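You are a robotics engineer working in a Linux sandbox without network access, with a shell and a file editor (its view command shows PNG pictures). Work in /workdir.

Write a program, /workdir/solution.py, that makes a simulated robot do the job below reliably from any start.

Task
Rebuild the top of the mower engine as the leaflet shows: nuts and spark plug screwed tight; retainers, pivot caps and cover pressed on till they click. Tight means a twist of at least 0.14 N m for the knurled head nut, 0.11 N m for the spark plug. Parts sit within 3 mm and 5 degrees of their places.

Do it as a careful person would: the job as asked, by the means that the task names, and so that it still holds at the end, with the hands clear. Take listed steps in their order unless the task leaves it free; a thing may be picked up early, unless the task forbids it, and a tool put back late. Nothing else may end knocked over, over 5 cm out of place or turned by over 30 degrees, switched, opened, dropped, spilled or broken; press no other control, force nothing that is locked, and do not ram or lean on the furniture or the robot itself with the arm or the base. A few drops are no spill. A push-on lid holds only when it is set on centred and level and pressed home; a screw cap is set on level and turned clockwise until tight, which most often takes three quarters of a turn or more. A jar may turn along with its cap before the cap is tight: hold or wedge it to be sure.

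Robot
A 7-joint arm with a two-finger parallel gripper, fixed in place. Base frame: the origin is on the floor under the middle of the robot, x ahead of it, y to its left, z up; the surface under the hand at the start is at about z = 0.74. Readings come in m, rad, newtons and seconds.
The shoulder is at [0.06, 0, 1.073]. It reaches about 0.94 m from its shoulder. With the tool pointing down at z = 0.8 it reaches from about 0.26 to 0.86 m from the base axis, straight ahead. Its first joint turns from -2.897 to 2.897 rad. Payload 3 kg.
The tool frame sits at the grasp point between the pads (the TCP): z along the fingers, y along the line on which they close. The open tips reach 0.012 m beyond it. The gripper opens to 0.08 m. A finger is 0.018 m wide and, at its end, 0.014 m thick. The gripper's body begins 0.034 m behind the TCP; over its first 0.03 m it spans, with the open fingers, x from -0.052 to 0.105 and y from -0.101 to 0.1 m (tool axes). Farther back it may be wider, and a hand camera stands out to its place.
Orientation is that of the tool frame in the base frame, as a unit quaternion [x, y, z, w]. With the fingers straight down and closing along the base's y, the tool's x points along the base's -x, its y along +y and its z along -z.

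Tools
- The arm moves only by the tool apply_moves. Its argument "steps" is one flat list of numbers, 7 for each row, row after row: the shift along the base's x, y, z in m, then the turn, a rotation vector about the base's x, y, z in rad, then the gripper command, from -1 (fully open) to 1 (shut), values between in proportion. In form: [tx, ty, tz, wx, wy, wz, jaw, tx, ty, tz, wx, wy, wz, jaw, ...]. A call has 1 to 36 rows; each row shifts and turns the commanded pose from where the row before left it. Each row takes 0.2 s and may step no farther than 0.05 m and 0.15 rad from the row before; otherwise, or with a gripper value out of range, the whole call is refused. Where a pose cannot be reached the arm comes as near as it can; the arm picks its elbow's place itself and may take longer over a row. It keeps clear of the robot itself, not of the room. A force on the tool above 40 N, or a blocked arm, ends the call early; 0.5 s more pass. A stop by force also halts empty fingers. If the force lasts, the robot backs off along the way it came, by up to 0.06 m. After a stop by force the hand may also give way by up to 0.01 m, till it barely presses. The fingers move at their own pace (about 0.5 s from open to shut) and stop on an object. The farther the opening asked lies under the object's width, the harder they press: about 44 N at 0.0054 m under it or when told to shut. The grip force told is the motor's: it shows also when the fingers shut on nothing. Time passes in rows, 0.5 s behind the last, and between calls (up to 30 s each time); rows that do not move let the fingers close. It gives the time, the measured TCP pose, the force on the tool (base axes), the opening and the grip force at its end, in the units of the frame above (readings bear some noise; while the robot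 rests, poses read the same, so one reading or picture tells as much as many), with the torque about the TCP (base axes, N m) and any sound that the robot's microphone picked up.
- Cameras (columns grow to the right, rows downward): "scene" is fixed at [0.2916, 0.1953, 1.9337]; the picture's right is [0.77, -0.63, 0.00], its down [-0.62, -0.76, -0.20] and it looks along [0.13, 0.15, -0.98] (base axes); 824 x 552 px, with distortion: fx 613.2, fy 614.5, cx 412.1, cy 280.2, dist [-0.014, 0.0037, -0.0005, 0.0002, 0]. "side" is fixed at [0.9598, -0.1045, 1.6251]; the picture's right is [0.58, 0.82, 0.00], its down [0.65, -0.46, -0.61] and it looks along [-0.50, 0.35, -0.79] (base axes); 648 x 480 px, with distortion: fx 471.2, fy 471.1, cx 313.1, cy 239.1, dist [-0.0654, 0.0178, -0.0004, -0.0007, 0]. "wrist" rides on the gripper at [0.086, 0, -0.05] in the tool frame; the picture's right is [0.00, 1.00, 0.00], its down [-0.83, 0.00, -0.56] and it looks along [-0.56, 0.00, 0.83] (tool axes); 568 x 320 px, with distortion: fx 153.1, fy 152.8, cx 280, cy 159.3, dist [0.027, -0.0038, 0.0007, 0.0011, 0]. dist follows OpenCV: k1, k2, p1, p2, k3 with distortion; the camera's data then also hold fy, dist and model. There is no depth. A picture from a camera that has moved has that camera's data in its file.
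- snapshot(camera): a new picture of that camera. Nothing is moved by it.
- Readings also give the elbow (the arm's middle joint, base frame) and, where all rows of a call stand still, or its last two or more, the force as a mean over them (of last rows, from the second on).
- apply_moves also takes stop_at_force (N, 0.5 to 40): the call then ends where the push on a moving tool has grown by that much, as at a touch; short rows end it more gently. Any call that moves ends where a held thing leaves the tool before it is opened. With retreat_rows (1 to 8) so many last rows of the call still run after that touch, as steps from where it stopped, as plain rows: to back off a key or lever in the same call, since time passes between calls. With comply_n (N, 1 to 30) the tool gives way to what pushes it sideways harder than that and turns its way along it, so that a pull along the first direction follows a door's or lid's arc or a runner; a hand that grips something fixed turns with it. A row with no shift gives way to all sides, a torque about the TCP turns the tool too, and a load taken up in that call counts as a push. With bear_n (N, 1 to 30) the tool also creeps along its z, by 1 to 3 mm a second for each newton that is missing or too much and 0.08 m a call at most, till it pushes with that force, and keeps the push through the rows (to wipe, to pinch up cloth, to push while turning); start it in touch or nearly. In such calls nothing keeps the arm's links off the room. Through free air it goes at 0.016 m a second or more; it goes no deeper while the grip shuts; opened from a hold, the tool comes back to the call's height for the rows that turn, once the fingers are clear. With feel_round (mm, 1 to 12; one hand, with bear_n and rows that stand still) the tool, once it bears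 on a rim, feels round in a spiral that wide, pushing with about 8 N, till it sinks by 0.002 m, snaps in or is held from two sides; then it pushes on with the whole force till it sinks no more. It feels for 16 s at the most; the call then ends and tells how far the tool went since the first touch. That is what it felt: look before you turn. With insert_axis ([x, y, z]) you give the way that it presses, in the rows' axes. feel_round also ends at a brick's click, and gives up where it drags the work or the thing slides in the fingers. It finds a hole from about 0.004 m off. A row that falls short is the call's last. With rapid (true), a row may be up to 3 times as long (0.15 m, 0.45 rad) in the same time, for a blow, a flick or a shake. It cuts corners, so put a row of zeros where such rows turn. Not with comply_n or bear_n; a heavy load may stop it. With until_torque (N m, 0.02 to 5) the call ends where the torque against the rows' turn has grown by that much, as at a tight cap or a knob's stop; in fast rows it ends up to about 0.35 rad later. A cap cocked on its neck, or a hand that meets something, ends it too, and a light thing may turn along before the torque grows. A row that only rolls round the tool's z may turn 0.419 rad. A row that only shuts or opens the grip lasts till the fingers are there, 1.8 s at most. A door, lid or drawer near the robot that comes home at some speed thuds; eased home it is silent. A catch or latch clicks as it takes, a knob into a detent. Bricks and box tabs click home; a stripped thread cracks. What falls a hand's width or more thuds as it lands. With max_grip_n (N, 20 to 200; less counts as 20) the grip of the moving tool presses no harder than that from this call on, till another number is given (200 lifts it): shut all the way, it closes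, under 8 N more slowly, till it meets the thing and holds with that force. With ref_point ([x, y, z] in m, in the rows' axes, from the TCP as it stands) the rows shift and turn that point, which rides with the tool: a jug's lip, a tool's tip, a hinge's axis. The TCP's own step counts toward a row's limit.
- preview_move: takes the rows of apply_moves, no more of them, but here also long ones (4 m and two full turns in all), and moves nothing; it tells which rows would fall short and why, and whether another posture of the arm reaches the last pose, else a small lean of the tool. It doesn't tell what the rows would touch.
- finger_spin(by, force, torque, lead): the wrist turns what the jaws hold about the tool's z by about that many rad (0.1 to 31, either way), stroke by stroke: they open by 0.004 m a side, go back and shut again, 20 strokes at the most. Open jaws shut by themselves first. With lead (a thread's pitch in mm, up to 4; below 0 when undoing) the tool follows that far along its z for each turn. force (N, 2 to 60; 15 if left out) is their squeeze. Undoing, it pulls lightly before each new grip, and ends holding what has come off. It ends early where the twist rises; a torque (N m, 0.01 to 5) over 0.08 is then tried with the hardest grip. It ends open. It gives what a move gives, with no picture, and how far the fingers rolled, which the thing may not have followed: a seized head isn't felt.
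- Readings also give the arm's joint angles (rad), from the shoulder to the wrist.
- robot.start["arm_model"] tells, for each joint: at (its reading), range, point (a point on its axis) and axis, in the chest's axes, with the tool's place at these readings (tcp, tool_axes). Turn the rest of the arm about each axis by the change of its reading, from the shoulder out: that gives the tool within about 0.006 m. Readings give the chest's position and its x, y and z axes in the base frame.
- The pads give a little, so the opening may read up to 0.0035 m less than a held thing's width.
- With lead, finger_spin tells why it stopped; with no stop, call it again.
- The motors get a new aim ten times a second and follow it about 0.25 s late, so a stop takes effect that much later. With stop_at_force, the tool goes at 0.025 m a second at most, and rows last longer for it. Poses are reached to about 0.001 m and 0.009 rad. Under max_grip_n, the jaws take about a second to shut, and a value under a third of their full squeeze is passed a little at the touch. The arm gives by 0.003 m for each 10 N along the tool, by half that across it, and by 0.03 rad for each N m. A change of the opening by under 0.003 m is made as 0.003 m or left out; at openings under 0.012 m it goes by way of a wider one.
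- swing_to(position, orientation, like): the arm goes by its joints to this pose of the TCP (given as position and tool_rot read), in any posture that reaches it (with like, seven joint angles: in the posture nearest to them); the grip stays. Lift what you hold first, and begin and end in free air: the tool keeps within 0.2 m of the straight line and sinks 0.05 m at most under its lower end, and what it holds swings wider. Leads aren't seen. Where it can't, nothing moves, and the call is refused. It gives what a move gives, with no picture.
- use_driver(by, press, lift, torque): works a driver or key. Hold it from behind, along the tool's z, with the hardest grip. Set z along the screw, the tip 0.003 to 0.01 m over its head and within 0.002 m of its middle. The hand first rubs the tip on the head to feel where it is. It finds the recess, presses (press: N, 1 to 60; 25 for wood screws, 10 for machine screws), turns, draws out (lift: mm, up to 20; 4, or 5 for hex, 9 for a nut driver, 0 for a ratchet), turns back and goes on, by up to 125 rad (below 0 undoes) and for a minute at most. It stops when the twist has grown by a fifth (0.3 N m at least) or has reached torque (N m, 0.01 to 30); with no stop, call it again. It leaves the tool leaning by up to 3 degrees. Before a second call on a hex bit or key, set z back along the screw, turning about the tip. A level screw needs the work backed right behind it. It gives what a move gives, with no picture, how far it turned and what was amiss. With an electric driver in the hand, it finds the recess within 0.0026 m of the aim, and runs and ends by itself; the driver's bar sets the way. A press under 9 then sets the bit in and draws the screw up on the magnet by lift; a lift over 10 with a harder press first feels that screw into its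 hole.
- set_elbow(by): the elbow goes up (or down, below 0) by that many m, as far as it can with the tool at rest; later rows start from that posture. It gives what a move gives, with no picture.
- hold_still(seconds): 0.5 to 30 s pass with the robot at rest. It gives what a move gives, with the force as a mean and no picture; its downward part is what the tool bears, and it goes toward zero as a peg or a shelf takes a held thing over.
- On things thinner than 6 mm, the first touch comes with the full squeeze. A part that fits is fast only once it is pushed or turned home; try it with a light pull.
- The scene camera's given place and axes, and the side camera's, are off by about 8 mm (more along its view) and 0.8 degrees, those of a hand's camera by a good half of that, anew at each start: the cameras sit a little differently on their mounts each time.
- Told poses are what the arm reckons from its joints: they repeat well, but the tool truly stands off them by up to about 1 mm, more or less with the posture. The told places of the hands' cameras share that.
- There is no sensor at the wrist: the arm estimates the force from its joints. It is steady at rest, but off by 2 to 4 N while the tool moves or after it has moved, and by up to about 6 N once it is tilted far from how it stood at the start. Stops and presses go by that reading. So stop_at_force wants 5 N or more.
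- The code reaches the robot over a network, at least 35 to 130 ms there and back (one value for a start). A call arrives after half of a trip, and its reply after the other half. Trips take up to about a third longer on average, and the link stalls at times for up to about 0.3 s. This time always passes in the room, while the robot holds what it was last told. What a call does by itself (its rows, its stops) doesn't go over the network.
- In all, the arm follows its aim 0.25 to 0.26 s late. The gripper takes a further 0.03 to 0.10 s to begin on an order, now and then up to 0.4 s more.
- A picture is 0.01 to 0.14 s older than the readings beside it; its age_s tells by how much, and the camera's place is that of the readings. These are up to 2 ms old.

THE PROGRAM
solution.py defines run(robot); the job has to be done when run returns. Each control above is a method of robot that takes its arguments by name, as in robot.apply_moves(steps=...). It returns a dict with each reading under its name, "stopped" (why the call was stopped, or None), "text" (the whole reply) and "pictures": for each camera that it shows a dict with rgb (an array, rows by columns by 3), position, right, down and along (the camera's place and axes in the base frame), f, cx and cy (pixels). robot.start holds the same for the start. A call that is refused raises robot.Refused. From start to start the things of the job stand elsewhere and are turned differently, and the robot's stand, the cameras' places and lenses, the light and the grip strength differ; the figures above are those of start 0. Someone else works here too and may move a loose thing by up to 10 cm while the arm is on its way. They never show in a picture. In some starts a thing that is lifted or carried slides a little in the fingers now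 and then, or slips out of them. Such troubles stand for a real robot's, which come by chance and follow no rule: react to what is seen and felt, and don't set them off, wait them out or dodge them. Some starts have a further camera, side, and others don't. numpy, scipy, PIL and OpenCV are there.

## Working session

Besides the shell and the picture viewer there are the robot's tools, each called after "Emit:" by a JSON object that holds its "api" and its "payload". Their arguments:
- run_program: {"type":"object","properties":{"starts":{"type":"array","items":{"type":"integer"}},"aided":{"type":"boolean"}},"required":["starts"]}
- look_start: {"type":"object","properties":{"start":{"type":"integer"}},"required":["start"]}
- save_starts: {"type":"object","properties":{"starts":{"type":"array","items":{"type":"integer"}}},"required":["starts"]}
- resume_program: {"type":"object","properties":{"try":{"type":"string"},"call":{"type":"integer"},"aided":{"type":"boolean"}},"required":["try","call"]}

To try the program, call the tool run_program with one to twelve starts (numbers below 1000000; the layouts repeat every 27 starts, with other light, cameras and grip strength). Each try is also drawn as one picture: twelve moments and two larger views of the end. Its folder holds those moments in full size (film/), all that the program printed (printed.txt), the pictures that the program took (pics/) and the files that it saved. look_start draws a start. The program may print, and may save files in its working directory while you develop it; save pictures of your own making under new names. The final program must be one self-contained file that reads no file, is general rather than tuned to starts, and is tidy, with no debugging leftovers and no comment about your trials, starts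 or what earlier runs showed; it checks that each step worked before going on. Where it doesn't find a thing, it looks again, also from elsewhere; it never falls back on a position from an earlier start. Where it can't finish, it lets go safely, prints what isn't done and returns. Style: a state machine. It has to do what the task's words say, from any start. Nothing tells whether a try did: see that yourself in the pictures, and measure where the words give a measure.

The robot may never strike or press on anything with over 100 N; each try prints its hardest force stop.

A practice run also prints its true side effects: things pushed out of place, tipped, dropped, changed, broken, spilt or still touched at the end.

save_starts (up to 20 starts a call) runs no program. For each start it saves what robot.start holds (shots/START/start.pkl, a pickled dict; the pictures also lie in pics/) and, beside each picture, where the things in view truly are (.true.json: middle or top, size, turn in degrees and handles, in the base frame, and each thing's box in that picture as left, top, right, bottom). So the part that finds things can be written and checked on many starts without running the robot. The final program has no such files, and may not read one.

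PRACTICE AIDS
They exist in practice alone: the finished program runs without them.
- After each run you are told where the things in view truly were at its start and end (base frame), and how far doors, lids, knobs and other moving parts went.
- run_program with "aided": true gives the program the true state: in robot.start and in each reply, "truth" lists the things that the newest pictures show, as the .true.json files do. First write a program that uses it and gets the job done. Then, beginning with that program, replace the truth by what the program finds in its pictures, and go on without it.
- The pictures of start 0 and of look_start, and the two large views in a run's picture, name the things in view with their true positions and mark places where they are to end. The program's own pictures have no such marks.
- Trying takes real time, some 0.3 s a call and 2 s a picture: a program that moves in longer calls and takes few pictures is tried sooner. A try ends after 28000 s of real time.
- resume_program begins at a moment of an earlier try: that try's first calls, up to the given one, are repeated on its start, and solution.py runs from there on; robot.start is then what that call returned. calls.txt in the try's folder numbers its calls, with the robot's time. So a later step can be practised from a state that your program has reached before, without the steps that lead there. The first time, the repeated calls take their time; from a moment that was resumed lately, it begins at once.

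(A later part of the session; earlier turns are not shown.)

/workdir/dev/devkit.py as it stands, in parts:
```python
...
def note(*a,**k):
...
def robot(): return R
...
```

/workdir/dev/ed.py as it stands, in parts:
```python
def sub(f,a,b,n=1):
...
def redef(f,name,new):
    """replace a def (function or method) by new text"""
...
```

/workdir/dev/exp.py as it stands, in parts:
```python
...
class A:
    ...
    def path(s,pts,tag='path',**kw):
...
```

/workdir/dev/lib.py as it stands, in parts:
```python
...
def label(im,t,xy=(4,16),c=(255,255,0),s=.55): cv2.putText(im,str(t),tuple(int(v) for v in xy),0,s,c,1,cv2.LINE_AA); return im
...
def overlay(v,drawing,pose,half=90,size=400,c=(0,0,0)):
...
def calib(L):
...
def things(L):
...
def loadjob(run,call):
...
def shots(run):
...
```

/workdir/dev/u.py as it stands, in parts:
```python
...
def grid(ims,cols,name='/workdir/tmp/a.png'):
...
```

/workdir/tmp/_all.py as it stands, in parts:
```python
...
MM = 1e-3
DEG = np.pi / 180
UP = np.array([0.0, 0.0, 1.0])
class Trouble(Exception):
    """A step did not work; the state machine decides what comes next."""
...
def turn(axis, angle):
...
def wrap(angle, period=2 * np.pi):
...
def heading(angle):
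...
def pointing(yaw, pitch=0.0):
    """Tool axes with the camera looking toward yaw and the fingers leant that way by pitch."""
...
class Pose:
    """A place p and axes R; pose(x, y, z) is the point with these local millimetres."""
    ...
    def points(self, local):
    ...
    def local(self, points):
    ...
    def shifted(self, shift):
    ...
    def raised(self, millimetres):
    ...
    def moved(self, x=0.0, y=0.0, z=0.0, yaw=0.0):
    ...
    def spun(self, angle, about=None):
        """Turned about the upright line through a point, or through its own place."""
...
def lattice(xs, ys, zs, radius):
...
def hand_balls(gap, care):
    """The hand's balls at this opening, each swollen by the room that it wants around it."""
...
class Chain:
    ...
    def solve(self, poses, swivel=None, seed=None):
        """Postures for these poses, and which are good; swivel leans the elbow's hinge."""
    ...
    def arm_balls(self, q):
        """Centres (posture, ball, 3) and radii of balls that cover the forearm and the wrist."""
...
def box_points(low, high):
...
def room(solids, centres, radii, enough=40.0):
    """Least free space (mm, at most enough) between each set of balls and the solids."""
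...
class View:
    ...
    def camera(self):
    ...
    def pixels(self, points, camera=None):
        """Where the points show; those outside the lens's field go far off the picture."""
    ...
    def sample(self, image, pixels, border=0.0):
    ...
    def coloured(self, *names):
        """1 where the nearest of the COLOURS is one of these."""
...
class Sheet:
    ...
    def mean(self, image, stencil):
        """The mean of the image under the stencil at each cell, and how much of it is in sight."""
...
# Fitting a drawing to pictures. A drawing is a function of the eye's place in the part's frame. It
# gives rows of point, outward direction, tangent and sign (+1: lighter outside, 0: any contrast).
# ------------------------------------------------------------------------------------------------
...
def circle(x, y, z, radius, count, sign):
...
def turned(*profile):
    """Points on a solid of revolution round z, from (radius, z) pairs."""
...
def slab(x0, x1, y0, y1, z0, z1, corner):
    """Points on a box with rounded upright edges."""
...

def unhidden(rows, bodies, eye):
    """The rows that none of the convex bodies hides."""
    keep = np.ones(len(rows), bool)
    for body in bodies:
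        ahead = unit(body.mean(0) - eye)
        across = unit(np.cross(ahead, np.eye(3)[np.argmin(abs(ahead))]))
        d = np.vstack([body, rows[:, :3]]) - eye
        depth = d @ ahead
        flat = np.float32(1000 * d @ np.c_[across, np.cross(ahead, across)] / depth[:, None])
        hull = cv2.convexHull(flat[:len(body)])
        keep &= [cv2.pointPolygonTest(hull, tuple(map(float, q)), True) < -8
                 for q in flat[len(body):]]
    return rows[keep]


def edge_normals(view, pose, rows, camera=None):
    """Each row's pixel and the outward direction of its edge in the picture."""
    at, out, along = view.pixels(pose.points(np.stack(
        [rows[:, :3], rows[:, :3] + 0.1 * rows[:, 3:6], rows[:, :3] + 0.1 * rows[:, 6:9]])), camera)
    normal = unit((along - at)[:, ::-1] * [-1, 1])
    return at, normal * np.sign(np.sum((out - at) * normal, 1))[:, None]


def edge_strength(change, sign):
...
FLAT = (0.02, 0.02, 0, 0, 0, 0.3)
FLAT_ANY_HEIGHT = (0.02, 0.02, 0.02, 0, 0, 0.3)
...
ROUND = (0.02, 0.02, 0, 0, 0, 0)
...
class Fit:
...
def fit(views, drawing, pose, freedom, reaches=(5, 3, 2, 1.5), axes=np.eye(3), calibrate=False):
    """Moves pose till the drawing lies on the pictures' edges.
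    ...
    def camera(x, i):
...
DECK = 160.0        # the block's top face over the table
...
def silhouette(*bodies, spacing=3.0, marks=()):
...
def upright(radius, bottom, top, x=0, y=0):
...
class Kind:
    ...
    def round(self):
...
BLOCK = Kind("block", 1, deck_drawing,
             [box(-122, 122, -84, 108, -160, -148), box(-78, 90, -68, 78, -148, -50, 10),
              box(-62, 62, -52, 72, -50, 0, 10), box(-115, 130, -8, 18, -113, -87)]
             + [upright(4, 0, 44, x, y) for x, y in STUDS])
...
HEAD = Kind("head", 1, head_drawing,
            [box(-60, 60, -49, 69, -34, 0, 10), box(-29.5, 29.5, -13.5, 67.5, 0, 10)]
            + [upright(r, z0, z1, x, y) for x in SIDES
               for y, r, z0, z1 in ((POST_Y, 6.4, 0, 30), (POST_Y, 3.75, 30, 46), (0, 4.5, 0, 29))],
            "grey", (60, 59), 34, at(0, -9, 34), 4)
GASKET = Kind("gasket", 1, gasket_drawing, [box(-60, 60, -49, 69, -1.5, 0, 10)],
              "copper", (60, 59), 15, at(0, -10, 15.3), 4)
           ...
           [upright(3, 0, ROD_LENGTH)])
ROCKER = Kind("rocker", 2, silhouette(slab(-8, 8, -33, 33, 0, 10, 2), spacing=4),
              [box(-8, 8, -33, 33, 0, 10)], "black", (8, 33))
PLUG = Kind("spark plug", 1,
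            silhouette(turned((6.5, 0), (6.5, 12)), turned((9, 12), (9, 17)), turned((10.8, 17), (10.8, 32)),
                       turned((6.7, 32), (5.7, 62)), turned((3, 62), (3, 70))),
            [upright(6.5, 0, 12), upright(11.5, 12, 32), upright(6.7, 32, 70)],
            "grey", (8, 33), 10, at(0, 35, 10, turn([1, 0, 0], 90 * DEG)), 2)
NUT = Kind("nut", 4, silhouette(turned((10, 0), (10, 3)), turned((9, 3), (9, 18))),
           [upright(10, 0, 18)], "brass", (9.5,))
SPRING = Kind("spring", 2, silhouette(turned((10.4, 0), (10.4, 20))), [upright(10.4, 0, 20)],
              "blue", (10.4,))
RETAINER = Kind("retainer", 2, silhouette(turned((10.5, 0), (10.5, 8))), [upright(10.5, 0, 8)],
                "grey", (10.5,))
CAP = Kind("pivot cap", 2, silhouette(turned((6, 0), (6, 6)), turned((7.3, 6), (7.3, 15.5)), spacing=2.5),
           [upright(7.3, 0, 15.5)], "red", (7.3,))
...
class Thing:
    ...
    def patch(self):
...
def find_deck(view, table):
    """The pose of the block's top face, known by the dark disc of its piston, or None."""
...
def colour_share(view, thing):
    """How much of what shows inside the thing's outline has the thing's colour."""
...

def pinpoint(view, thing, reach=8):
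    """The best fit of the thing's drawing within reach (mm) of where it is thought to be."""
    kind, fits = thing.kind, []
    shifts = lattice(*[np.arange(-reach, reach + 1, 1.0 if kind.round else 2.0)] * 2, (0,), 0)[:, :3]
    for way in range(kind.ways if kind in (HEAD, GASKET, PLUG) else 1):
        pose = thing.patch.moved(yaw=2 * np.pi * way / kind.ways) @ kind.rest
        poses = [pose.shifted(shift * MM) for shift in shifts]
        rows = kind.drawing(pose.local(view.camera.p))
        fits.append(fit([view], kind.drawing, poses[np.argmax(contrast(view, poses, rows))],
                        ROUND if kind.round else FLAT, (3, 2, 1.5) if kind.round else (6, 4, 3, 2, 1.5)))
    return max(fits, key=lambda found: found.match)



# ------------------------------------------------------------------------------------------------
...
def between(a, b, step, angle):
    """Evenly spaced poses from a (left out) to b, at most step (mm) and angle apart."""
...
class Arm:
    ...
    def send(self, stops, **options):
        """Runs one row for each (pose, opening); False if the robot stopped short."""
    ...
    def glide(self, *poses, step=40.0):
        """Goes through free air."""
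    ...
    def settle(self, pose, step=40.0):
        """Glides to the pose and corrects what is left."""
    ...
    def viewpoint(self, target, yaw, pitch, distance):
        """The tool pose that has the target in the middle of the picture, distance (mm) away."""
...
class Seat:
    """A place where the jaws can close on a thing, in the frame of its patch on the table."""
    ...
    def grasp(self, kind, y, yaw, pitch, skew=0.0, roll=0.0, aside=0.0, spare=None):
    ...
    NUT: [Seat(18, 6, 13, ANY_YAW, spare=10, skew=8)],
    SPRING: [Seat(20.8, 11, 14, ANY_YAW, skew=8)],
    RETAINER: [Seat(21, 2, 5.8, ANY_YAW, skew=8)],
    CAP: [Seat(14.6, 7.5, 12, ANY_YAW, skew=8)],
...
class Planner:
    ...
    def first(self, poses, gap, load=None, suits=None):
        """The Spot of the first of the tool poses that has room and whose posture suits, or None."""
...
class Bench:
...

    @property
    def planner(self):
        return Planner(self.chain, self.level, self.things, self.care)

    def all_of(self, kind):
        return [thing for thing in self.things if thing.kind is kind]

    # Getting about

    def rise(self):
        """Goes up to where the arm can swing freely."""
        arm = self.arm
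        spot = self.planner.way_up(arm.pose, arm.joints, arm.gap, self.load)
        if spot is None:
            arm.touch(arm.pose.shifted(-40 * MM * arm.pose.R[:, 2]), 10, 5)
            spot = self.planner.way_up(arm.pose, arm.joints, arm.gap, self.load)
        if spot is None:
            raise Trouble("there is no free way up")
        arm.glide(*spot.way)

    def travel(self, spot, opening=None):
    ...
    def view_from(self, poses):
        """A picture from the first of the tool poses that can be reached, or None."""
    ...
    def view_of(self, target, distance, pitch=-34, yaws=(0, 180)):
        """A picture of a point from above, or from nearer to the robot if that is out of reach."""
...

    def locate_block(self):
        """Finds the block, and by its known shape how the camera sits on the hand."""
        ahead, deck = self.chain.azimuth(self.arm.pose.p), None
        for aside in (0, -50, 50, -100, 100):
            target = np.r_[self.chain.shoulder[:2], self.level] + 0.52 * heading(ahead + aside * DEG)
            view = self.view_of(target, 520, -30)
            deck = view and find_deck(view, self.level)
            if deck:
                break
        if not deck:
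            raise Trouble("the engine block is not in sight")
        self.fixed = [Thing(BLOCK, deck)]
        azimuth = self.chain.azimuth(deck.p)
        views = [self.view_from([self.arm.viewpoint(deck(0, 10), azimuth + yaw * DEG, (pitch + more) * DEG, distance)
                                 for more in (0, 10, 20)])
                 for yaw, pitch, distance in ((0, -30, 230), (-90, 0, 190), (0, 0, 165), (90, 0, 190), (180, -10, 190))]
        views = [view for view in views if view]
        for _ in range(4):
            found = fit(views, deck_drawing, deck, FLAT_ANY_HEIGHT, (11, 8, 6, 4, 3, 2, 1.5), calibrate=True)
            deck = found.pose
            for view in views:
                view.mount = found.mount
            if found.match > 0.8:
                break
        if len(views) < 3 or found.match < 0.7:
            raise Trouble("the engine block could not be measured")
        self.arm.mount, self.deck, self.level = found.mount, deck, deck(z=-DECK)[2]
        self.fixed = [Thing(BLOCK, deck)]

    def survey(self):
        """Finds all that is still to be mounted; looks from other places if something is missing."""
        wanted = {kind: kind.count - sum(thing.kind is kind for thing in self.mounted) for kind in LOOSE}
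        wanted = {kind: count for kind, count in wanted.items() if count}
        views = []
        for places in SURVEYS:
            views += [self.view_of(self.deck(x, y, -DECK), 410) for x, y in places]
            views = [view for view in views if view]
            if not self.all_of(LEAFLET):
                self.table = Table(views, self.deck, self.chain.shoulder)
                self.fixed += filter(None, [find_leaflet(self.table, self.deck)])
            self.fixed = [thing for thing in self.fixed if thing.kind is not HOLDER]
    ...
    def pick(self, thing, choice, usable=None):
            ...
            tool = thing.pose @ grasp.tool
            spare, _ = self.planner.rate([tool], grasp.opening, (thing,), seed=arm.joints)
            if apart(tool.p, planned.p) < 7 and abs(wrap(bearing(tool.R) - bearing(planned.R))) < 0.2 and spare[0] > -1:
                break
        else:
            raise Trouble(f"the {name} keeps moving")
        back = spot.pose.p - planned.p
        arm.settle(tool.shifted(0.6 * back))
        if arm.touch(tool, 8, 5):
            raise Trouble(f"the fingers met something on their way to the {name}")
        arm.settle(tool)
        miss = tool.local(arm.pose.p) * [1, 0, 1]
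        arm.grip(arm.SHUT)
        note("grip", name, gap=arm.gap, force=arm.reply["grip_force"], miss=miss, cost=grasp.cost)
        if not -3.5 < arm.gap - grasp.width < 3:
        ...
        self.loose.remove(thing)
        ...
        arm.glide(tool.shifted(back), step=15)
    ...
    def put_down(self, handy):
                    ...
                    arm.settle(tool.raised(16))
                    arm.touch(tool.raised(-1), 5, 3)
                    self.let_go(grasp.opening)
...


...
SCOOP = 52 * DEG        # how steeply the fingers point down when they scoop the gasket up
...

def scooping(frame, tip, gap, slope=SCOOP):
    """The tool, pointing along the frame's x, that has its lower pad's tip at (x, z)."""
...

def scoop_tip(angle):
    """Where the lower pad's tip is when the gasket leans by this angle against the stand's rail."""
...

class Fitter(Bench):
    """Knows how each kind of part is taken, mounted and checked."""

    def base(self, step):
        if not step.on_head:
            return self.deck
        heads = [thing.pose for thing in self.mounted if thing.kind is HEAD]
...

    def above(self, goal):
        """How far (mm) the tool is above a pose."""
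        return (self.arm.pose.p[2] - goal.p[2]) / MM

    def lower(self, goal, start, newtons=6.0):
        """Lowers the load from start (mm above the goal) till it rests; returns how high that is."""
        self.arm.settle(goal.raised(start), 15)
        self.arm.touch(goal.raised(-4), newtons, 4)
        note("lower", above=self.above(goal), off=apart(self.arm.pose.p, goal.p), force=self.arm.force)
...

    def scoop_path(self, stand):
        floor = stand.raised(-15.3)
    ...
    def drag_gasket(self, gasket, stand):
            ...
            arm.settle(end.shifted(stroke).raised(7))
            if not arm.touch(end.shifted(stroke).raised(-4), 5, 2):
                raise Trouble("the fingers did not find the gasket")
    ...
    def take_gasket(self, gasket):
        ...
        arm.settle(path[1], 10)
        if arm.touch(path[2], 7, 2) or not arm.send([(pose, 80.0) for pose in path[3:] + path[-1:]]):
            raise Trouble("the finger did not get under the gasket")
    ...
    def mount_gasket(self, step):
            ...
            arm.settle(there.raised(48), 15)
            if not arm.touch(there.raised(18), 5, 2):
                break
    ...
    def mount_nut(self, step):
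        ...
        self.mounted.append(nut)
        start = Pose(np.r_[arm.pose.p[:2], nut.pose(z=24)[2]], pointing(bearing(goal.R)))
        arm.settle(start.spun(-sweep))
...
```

View /workdir/tmp/a.png

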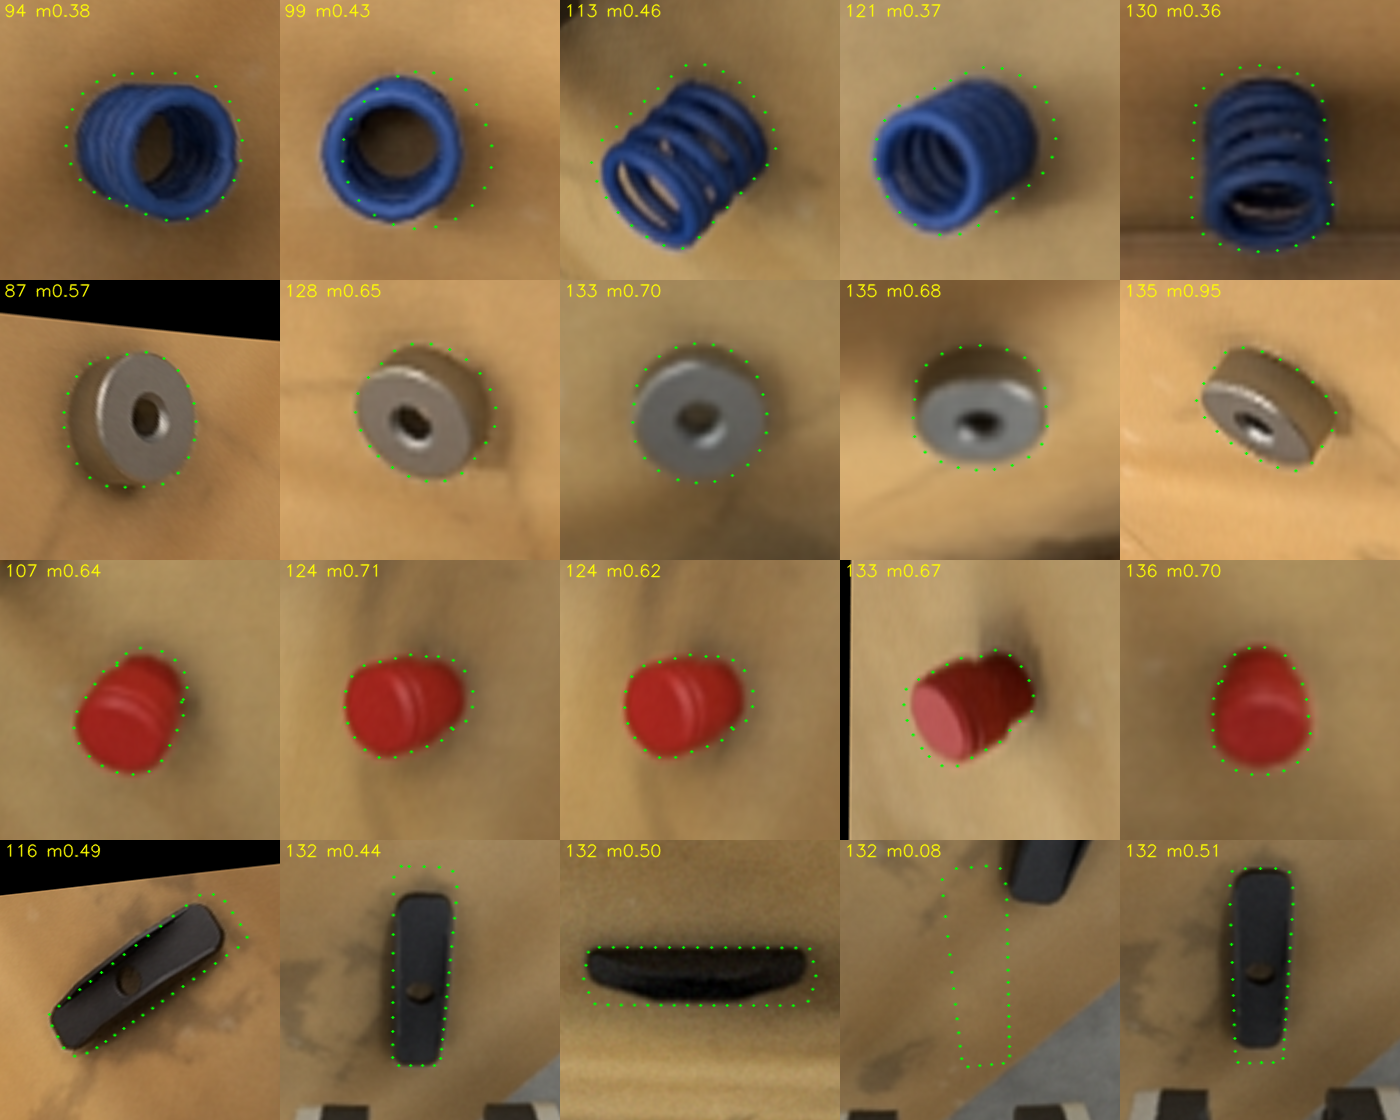

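```bash
cd /workdir; cat > dev/shape.py <<'EOF'
import sys; sys.path.insert(0,'/workdir/dev')
from lib import *
def recal(run):
    V=shots(run); cal=[v for v in V if 'locate_block' in v.tag and 'view_of' not in v.tag]; last=V[-1]
    deck=Pose(np.r_[last.deck.p[:2],.9],last.deck.R); m=last.mount
    for _ in range(2):
        for v in cal: v.mount=m
        f=fit(cal,deck_drawing,deck,FLAT,(3,2,1.5),calibrate=True); m,deck=f.mount,f.pose
    print(run,'dz',round((last.deck.p[2]-.9)*1e3,2),'match %.2f'%f.match,((m-last.mount)*1e3).round(1),((deck.p-last.deck.p)*1e3).round(1))
    for v in V: v.mount=m
    return V
def samples(runs,kinds):
    rows={}
    for run in runs:
        for v in recal(run):
            if 'sight' not in v.tag: continue
            for t in v.things:
                if t.kind in kinds and t not in v.mounted:
                    t=Thing(t.kind,t.pose.shifted(UP*(.74-t.patch.p[2])))
                    c=t.pose(z=8); px=v.pixels(c[None]); d=v.camera.local(c)[2]
                    if v.sample(v.open,px)[0]>.99 and 60<px[0,0]<500 and 30<px[0,1]<200 and d<170:
                        f=pinpoint(v,t); t.pose=f.pose
                        if colour_share(v,t)>.4: rows.setdefault(t.kind.name,[]).append((d,v,t))
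    return rows
def tune(rows,make,x,steps=(.8,.4,.2)):
    x=np.array(x,float)
    def score(x,keep=False):
        d=make(*x); F=[fit([v],d,t.pose,ROUND if t.kind.round else FLAT,(2.5,1.5)) for _,v,t in rows]
        if keep:
            for f,(_,v,t) in zip(F,rows): t.pose=f.pose
        return np.mean([f.match for f in F])
    best=score(x,True); print('start',len(rows),best)
    for s in steps:
        for rep in range(2):
            for j in range(len(x)):
                for sg in (1,-1):
                    y=x.copy(); y[j]+=sg*s; c=score(y)
                    if c>best+.003: x,best=y,c; break
        best=score(x,True)
    print(x.round(1),best); return make(*x)
EOF
cat > tmp/t.py <<'EOF'
from shape import *
rows=samples(('045_start0','045_start4','045_start2','045_start3'),(SPRING,RETAINER,CAP,NUT,ROCKER))
def rock(w,a,h,b,l,c):
    return silhouette(np.array([(sx*(w-a*(y/l)**2-k*c),sy*y,z*(h-b*(y/l)**2)) for y,k in ((0,0),(10,0),(20,0),(l-c,0),(l-.3*c,.3),(l,1)) for sx in (-1,1) for sy in (-1,1) for z in (0,1)]),spacing=4)
M={'spring':(lambda r,h,c:silhouette(turned((r-c,0),(r,c),(r,h-c),(r-c,h))),(10,19.5,1)),
   'retainer':(lambda r,h,c,q:silhouette(turned((r,0),(r,h-c),(r-c,h)),marks=[circle(0,0,h,q,10,1)]),(10,8,.5,3)),
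   'pivot cap':(lambda r0,z,r,h,c:silhouette(turned((r0,0),(r0,z)),turned((r,z),(r,h-c),(r-c,h)),spacing=2.5),(5.8,6,7.2,15.5,.7)),
   'nut':(lambda r0,z,r,h:silhouette(turned((r0,0),(r0,z)),turned((r,z),(r,h))),(10,3,8.8,18)),
   'rocker':(rock,(8,1,10,6,33,3))}
ims=[]
for k,(make,x) in M.items():
    R=sorted(rows[k],key=lambda r:r[0])[:16]; print(k); d=tune(R,make,x)
    for dd,v,t in R[:10:2]: ims.append(label(overlay(v,d,t.pose,42 if k=='rocker' else 22,260,(0,0,6)),f'{dd:.0f}'))
grid(ims,5)
EOF
cd dev; time python ../tmp/t.py 2>&1 || (cd ..; PYTHONPATH=dev python tmp/t.py)
```

```text
Traceback (most recent call last):
  File "/workdir/dev/../tmp/t.py", line 1, in <module>
    from shape import *
ModuleNotFoundError: No module named 'shape'
real	0m0.027s
user	0m0.024s
sys	0m0.004s
Traceback (most recent call last):
  File "/workdir/tmp/t.py", line 1, in <module>
    from shape import *
  File "/workdir/dev/shape.py", line 2, in <module>
    from lib import *
  File "/workdir/dev/lib.py", line 5, in <module>
    exec(compile(_src,'/workdir/tmp/_all.py','exec'))
    ~~~~^^^^^^^^^^^^^^^^^^^^^^^^^^^^^^^^^^^^^^^^^^^^^
  File "/workdir/tmp/_all.py", line 12, in <module>
    import cv2
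ModuleNotFoundError: No module named 'cv2'
```

View /workdir/tmp/a.png

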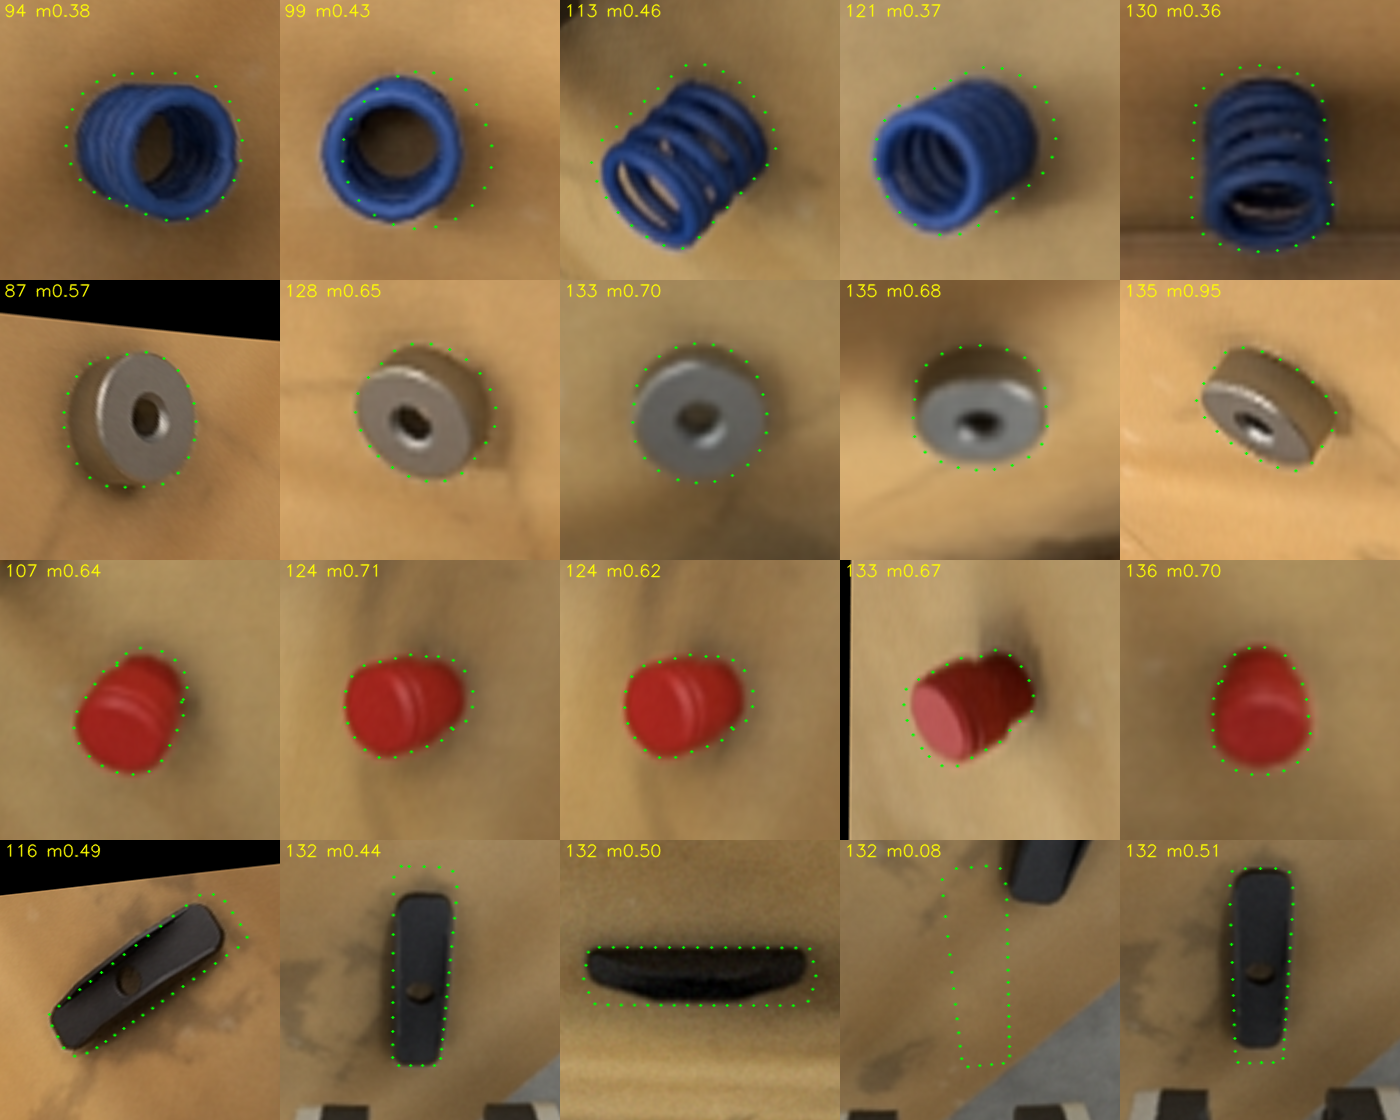

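```bash
cd /workdir; sed -i "1i import sys; sys.path.insert(0,'/workdir/dev')" tmp/t.py; time python tmp/t.py
```

```text
045_start0 dz -0.39 match 0.89 [-0.3  0.2 -0.3  0.2  1.6 -3. ] [0.  0.  0.4]
045_start4 dz 0.01 match 0.93 [-0.5  0.   0.   0.1  2.6 -5. ] [ 0.1 -0.  -0. ]
045_start2 dz -1.91 match 0.87 [-0.1  1.  -1.7  0.5  0.8 -1.4] [ 0.  -0.   1.9]
045_start3 dz -1.04 match 0.93 [ 0.2  0.6 -0.9  0.9 -1.   1.6] [-0.  0.  1.]
spring
start 12 0.8953511705685621
[ 9.6 19.9  1. ] 0.9639665889665889
retainer
start 6 0.7050627240143369
[ 9.6  7.8 -1.1  3. ] 0.9058396464646465
pivot cap
start 7 0.9821428571428571
[ 5.8  6.2  7.2 14.7  0.7] 1.0
nut
start 16 0.7231286773813947
[10.   2.6  8.8 16.8] 0.7651878561253561
rocker
start 9 0.6918988865260796
[ 8.   0.8  9.   6.  33.   3.6] 0.7826324131148693
real	0m11.780s
user	0m11.735s
sys	0m0.224s
```

View /workdir/tmp/a.png

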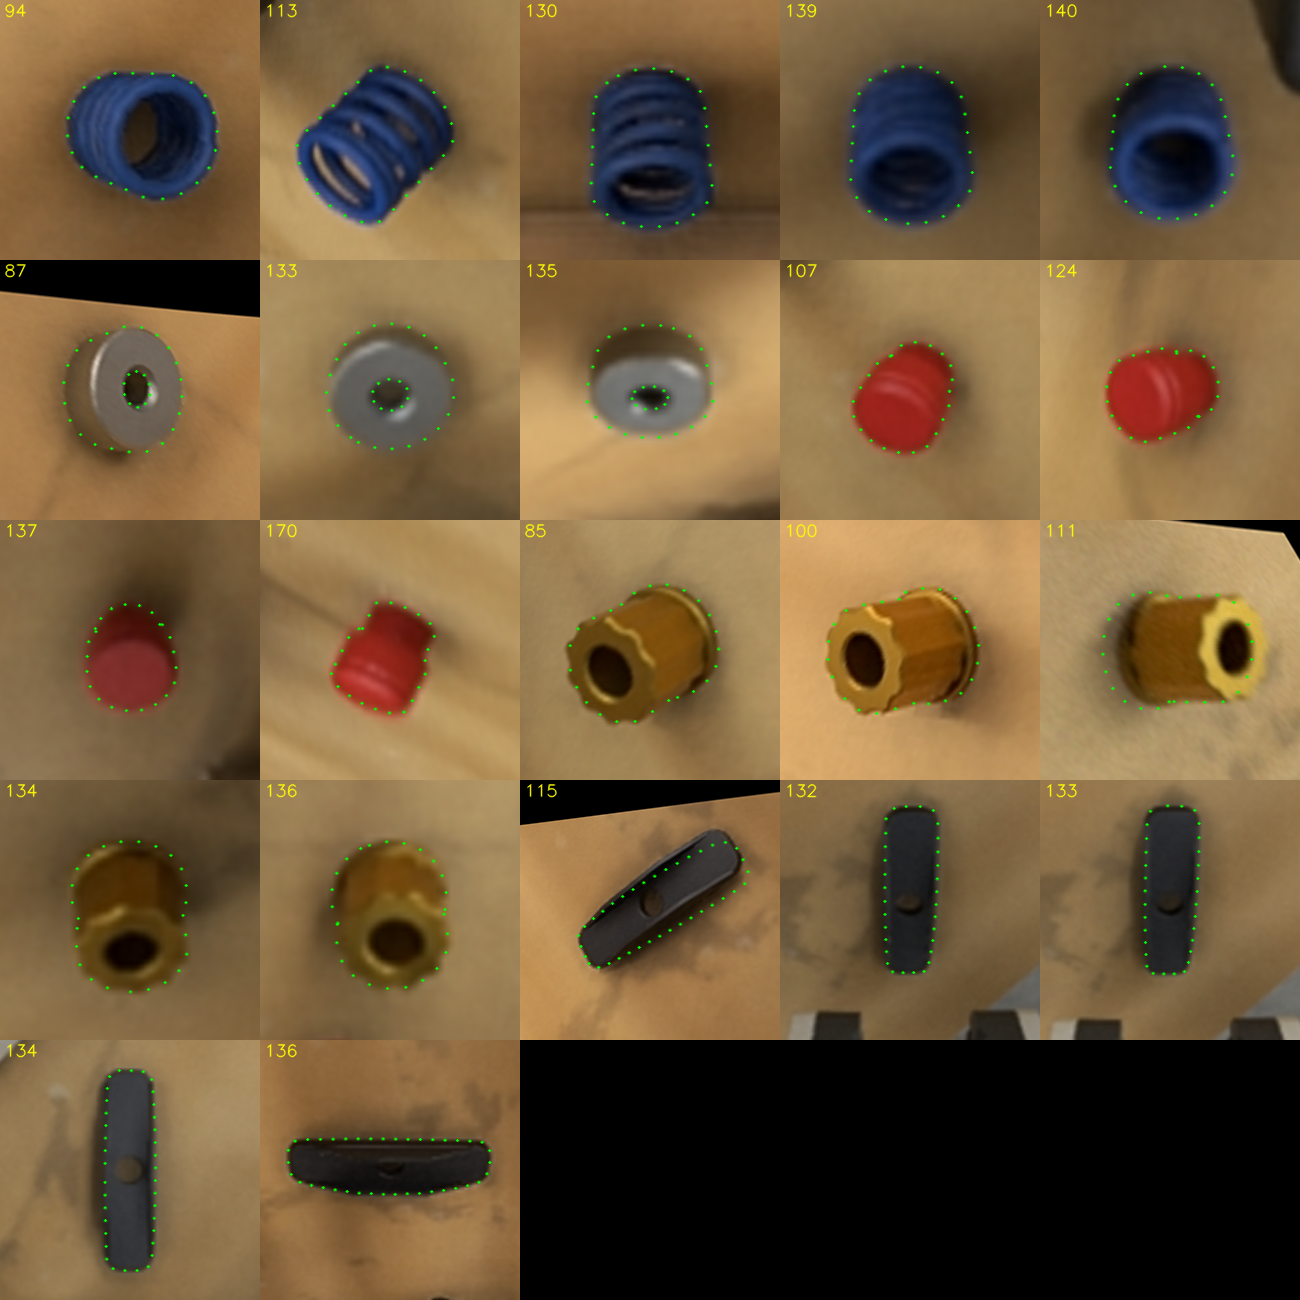

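```bash
cd /workdir; cat > tmp/m.py <<'EOF'
import sys; sys.path.insert(0,'/workdir/dev')
from ed import *
sub('e','''ROCKER = Kind("rocker", 2, silhouette(slab(-8, 8, -33, 33, 0, 10, 2), spacing=4),
''','''ROCKER_BODY = np.vstack([box_points((-x, -y, 0), (x, y, z)) for x, y, z in (
    (8, 10, 9), (7.7, 20, 7), (7.4, 29.4, 4.2), (6.2, 32, 3.4), (3.6, 33, 3))])
ROCKER = Kind("rocker", 2, silhouette(ROCKER_BODY, spacing=4),
''')
sub('e','silhouette(turned((10, 0), (10, 3)), turned((9, 3), (9, 18))),','silhouette(turned((10, 0), (10, 2.6)), turned((8.8, 2.6), (8.8, 17)),\n                                marks=[circle(0, 0, 17.3, 4.2, 12, 1)]),')
sub('e','silhouette(turned((10.4, 0), (10.4, 20))), [upright(10.4, 0, 20)],\n              "blue", (10.4,))','silhouette(turned((8.6, 0), (9.6, 1), (9.6, 19), (8.6, 20))),\n              [upright(10, 0, 20)], "blue", (10,))')
sub('e','silhouette(turned((10.5, 0), (10.5, 8))), [upright(10.5, 0, 8)],\n                "grey", (10.5,))','silhouette(turned((9.8, 0), (10.1, 8)), marks=[circle(0, 0, 8, 3, 10, 1)]),\n                [upright(10, 0, 8)], "grey", (10.5,))')
sub('e','silhouette(turned((6, 0), (6, 6)), turned((7.3, 6), (7.3, 15.5)), spacing=2.5),','silhouette(turned((5.8, 0), (5.8, 6.2)),\n                                      turned((7.2, 6.2), (7.2, 14), (6.5, 14.8)), spacing=2.5),')
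sub('h','Seat(20.8,','Seat(20,'); sub('h','Seat(21, 2','Seat(20, 2')
redef('d','unhidden','')
sub('d','\n\n\n\n\ndef edge_normals','\n\n\ndef edge_normals')
redef('d','contrast','''
def contrast(view, poses, rows, colour=""):
    """How well the picture shows the drawing's edges, and its colour inside them, at many poses."""
    sides = np.stack([rows[:, :3] - rows[:, 3:6] * 2, rows[:, :3] + rows[:, 3:6] * 2])
    at = view.pixels(np.array([pose.points(sides) for pose in poses]))
    inner, outer = np.moveaxis(view.sample(view.rgb, at), 1, 0)
    own = view.sample(view.coloured(colour), at)
    strength = edge_strength(outer - inner, rows[:, 9]) / ((outer + inner).mean(-1) / 2 + 30)
    return np.mean((np.clip(strength / 0.2, -0.5, 1) + own[:, 0] - own[:, 1])
                   * view.sample(view.open, at).min(1), 1)
''')
redef('f','pinpoint','''
def pinpoint(view, thing, reach=8):
    """The best fit of the thing's drawing within reach (mm) of where it is thought to be."""
    kind, fits = thing.kind, []
    shifts = lattice(*[np.arange(-reach, reach + 1, 1.0 if kind.round else 2.0)] * 2, (0,), 0)[:, :3]
    slews = np.arange(-12, 13, 4) * DEG if kind in (ROCKER, PLUG) else [0]
    for way in range(kind.ways if kind in (HEAD, GASKET, PLUG) else 1):
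        patch = thing.patch.moved(yaw=2 * np.pi * way / kind.ways)
        poses = [(patch.moved(yaw=slew) @ kind.rest).shifted(shift * MM) for slew in slews for shift in shifts]
        rows = kind.drawing((patch @ kind.rest).local(view.camera.p))
        fits.append(fit([view], kind.drawing, poses[np.argmax(contrast(view, poses, rows, kind.colour))],
                        ROUND if kind.round else FLAT, (3, 2, 1.5) if kind.round else (6, 4, 3, 2, 1.5)))
    return max(fits, key=lambda found: found.match)
''')
redef('g','touch','''
    def touch(self, pose, newtons=6.0, careful=100.0):
        """Goes toward the pose, most slowly for the last stretch (mm); True if it met something."""
        left = self.aim.p - pose.p
        near = pose.shifted(left * min(1, careful * MM / (np.linalg.norm(left) + 1e-9)))
        rows = between(self.aim, near, 5, 0.1) + between(near, pose, 2.4, 0.1) + [pose] * 2
        return not self.send([(row, self.opening) for row in rows], stop_at_force=newtons)
''')
sub('i','arm.pose.R[:, 2]), 10, 5)','arm.pose.R[:, 2]), 10)')
sub('i','''        if arm.touch(tool, 8, 5):
            raise Trouble(f"the fingers met something on their way to the {name}")
        arm.settle(tool)
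''','''        if arm.touch(tool, 8, 7):
            if self.above(tool) > 3:
                raise Trouble(f"the fingers met something on their way to the {name}")
            tool = tool.raised(self.above(tool) + 1)
        arm.settle(tool)
''')
sub('i','''        miss = tool.local(arm.pose.p) * [1, 0, 1]''','''        miss = (thing.pose @ grasp.tool).local(arm.pose.p) * [1, 0, 1]''')
sub('i','arm.touch(tool.raised(-1), 5, 3)','arm.touch(tool.raised(-1), 5, 8)')
redef('j','above','')
sub('j','\n\n\n    def lower','\n\n    def lower')
sub('i','''    # Getting about
''','''    def above(self, goal):
        """How far (mm) the tool is above a pose."""
        return (self.arm.pose.p[2] - goal.p[2]) / MM

    # Getting about
''')
sub('j','finger.raised(-4), 5, 2)','finger.raised(-4), 5)') if 0 else 0
sub('j','.raised(-4), 5, 2)','.raised(-4), 5)',0)
sub('j','arm.touch(path[2], 7, 2)','arm.touch(path[2], 7)')
sub('j','there.raised(18), 5, 2)','there.raised(18), 5)')
sub('j','goal.raised(-4), newtons, 4)','goal.raised(-4), newtons)')
redef('i','locate_block','''
    def locate_block(self):
        """Finds the block, and by its known shape how the camera sits on the hand."""
        arm, deck = self.arm, None
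        ahead = self.chain.azimuth(arm.pose.p)
        for aside in (0, -50, 50, -100, 100):
            target = np.r_[self.chain.shoulder[:2], self.level] + 0.52 * heading(ahead + aside * DEG)
            view = self.view_of(target, 520, -30)
            deck = view and find_deck(view, self.level)
            if deck:
                break
        if not deck:
            raise Trouble("the engine block is not in sight")
        self.fixed = [Thing(BLOCK, deck)]
        azimuth = self.chain.azimuth(deck.p)
        views = [self.view_from([arm.viewpoint(deck(0, 10), azimuth + yaw * DEG, (pitch + more) * DEG, distance)
                                 for more in (0, 10, 20)])
                 for yaw, pitch, distance in ((0, -30, 230), (-90, 0, 190), (180, -10, 190), (90, 0, 190), (0, 0, 165))]
        views = [view for view in views if view]
        deck = self.calibrate(views, deck, FLAT_ANY_HEIGHT)
        tool = Pose(deck(0, 0, 12), pointing(deck.yaw + np.pi))
        spot = self.planner.first([tool.raised(40), tool.spun(np.pi).raised(40)], arm.SHUT)
        if spot is None:
            raise Trouble("the engine block is out of reach")
        self.travel(spot, arm.SHUT)
        arm.settle(spot.pose.raised(-33), 15)
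        if not arm.touch(spot.pose.raised(-48), 5):
            raise Trouble("the fingers did not find the engine block")
        note("deck touch", above=self.above(tool), z=arm.pose.p[2] * 1e3 - 12)
        self.deck = self.calibrate(views, deck.raised(self.above(tool)), FLAT)
        self.level = self.deck(z=-DECK)[2]
        arm.glide(spot.pose)

    def calibrate(self, views, deck, freedom):
        """Fits the deck and the camera's offset on its mount to the views; returns the deck."""
        for reaches in [(11, 8, 6, 4, 3, 2, 1.5)] * 3 + [(2, 1.5)]:
            found = fit(views, deck_drawing, deck, freedom, reaches, calibrate=True)
            deck = found.pose
            for view in views:
                view.mount = found.mount
        note("calibrate", match=found.match, mount=found.mount * 1e3, z=deck.p[2] * 1e3)
        if len(views) < 3 or found.match < 0.7:
            raise Trouble("the engine block could not be measured")
        self.arm.mount, self.fixed = found.mount, [Thing(BLOCK, deck)]
        return deck
''')
sub('j','nut.pose(z=24)[2]','nut.pose(z=25)[2]')
# the scoop
redef('j','scooping','''
def scooping(floor, lean, slant, gap=80.0):
    """The tool that has the gasket's near edge on its lower pad when the gasket leans this much.

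    floor is the frame under the gasket's stand; slant swings the wrist toward the robot.
    """
    R = (floor.R @ turn([np.sin(lean), 0, np.cos(lean)], slant) @ turn([0, 1, 0], SCOOP - 90 * DEG)
         @ pointing(90 * DEG))
    edge = floor(30 - 119 * np.cos(lean), 10, 7 + 119 * np.sin(lean))
    pad = [9 * np.sign(slant) * (1 - (lean / SCOOP) ** 2), -np.sign(R[2, 1]) * gap / 2, 0]
    return Pose(edge - R @ pad * MM, R)
''')
redef('j','scoop_tip','')
sub('j','\n\n\n\n\nclass Fitter','\n\n\nclass Fitter')
redef('j','scoop_path','''
    def scoop_path(self, stand, slant):
        """The way of the open hand down beside the gasket, under its edge and up."""
        floor = stand.raised(-15.3)
        path = [scooping(floor, lean * DEG, slant) for lean in (6.7, *range(8, 54, 2))]
        beside = path[0].shifted(floor.R @ [-22, 0, 1.6] * MM)
        return [beside.raised(45), beside] + path
''')
EOF
python tmp/m.py; cat > tmp/t.py <<'EOF'
import sys; sys.path.insert(0,'/workdir/dev')
from lib import *
job=loadjob('045_start2',112); job.chain.effort=0
for L in range(27):
    deck,m=calib(L); T=things(L); g=[t for t in T if t.kind is GASKET][0]; lv=deck(z=-DECK)[2]
    out=[]
    for sl in (0,10,20,30,40,50):
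        path=job.scoop_path(g.pose,sl*DEG); job.chain.effort=0
        q,good=job.chain.solve(path,0.)
        bl=[t.kind.name[:4] for t in T if t is not g and min(room(t.solids,np.array([p.points(hand_balls(80,6)[:,:3]) for p in path]),hand_balls(80,6)[:,3]).min(),(room(t.solids,job.chain.arm_balls(q)[0],job.chain.arm_balls(q)[1]+12)).min())<0]
        out.append('%.1f%s'%(q[:,3].min(),','.join(bl)))
    print(L,deck.local(g.pose.p)[:2].round(0),round(wrap(g.pose.yaw-deck.yaw)/DEG),' | '.join(out))
EOF
python tmp/t.py
```

```text
0 [-253.   53.] 0 0.5cove | 0.7cove | 1.0cove | 1.1cove | 1.3cove | 1.4cove
1 [-223.   55.] -8 0.2cove | 0.2cove | 0.2cove | 0.4cove | 0.7cove | 1.0cove
2 [-220.   56.] -11 0.2rock | 0.2rock | 0.2rock | 0.5rock | 0.9rock | 1.0
3 [-215.   29.] 7 1.0 | 1.1 | 1.3 | 1.4 | 1.5 | 1.5cove
4 [-273.   69.] -13 0.2rock | 0.5 | 0.8 | 1.0rock | 1.2rock | 1.3rock
5 [-225.   48.] 0 1.1cove | 1.2cove | 1.3 | 1.4 | 1.5 | 1.5
6 [-248.  121.] 11 1.3rock | 1.3rock | 1.4rock | 1.5rock | 1.6rock | 1.6rock
7 [-205.   67.] -9 0.2rock | 0.2rock | 0.6rock | 0.9 | 1.1 | 1.2
8 [-255.   52.] -7 0.2 | 0.2 | 0.2 | 0.2 | 0.2 | 0.2
9 [-223.   36.] 11 2.0 | 2.1 | 2.1 | 2.2 | 2.2cove | 2.2cove
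10 [-252.  109.] -13 2.1 | 2.1 | 2.1 | 2.2 | 2.2 | 2.2
11 [-208.   64.] 7 0.9 | 1.0rock | 1.2rock | 1.3rock | 1.4 | 1.4
12 [-216.   97.] -16 0.2rock | 0.2rock | 0.2rock | 0.2rock | 0.4rock | 0.8rock
13 [-223.   48.] -4 0.2rock | 0.2rock | 0.2rock | 0.2rock | 0.2rock | 0.6rock
14 [-199.   63.] -6 0.2rock | 0.2rock | 0.6rock | 0.9rock | 1.1rock | 1.2rock
15 [-226.   73.] 2 1.2 | 1.3 | 1.4 | 1.5rock | 1.6rock | 1.6rock
16 [-215.   93.] 12 0.7rock | 0.9rock | 1.1rock | 1.2rock | 1.3rock | 1.4rock
17 [-246.   45.] 15 1.0cove | 1.1cove | 1.2cove | 1.3cove | 1.4cove | 1.5cove
18 [-208.  111.] -17 0.2rock | 0.4rock | 0.7rock | 1.0rock | 1.1rock | 1.3rock
19 [-272.   24.] -12 1.4 | 1.4 | 1.5 | 1.6 | 1.7 | 1.7
20 [-191.  169.] 5 1.2rock | 1.3rock | 1.4cove,rock | 1.5cove,rock | 1.6cove,rock | 1.6cove,rock
21 [-216.   76.] -20 0.8rock | 1.0rock | 1.1rock | 1.3rock | 1.4rock | 1.5rock
22 [-197.   -8.] 1 1.3head | 1.3head | 1.4head | 1.5head | 1.6head | 1.7head
23 [-225.   48.] 0 0.5 | 0.7 | 1.0 | 1.1 | 1.3 | 1.4
24 [-258.   75.] 27 1.1 | 1.2 | 1.3 | 1.4 | 1.4 | 1.5
25 [-216.   43.] -4 0.2cove | 0.2cove | 0.2cove | 0.2cove | 0.5cove | 0.9cove
26 [-223.   83.] 23 1.3rock | 1.4rock | 1.4rock | 1.5rock | 1.6rock | 1.6rock
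```

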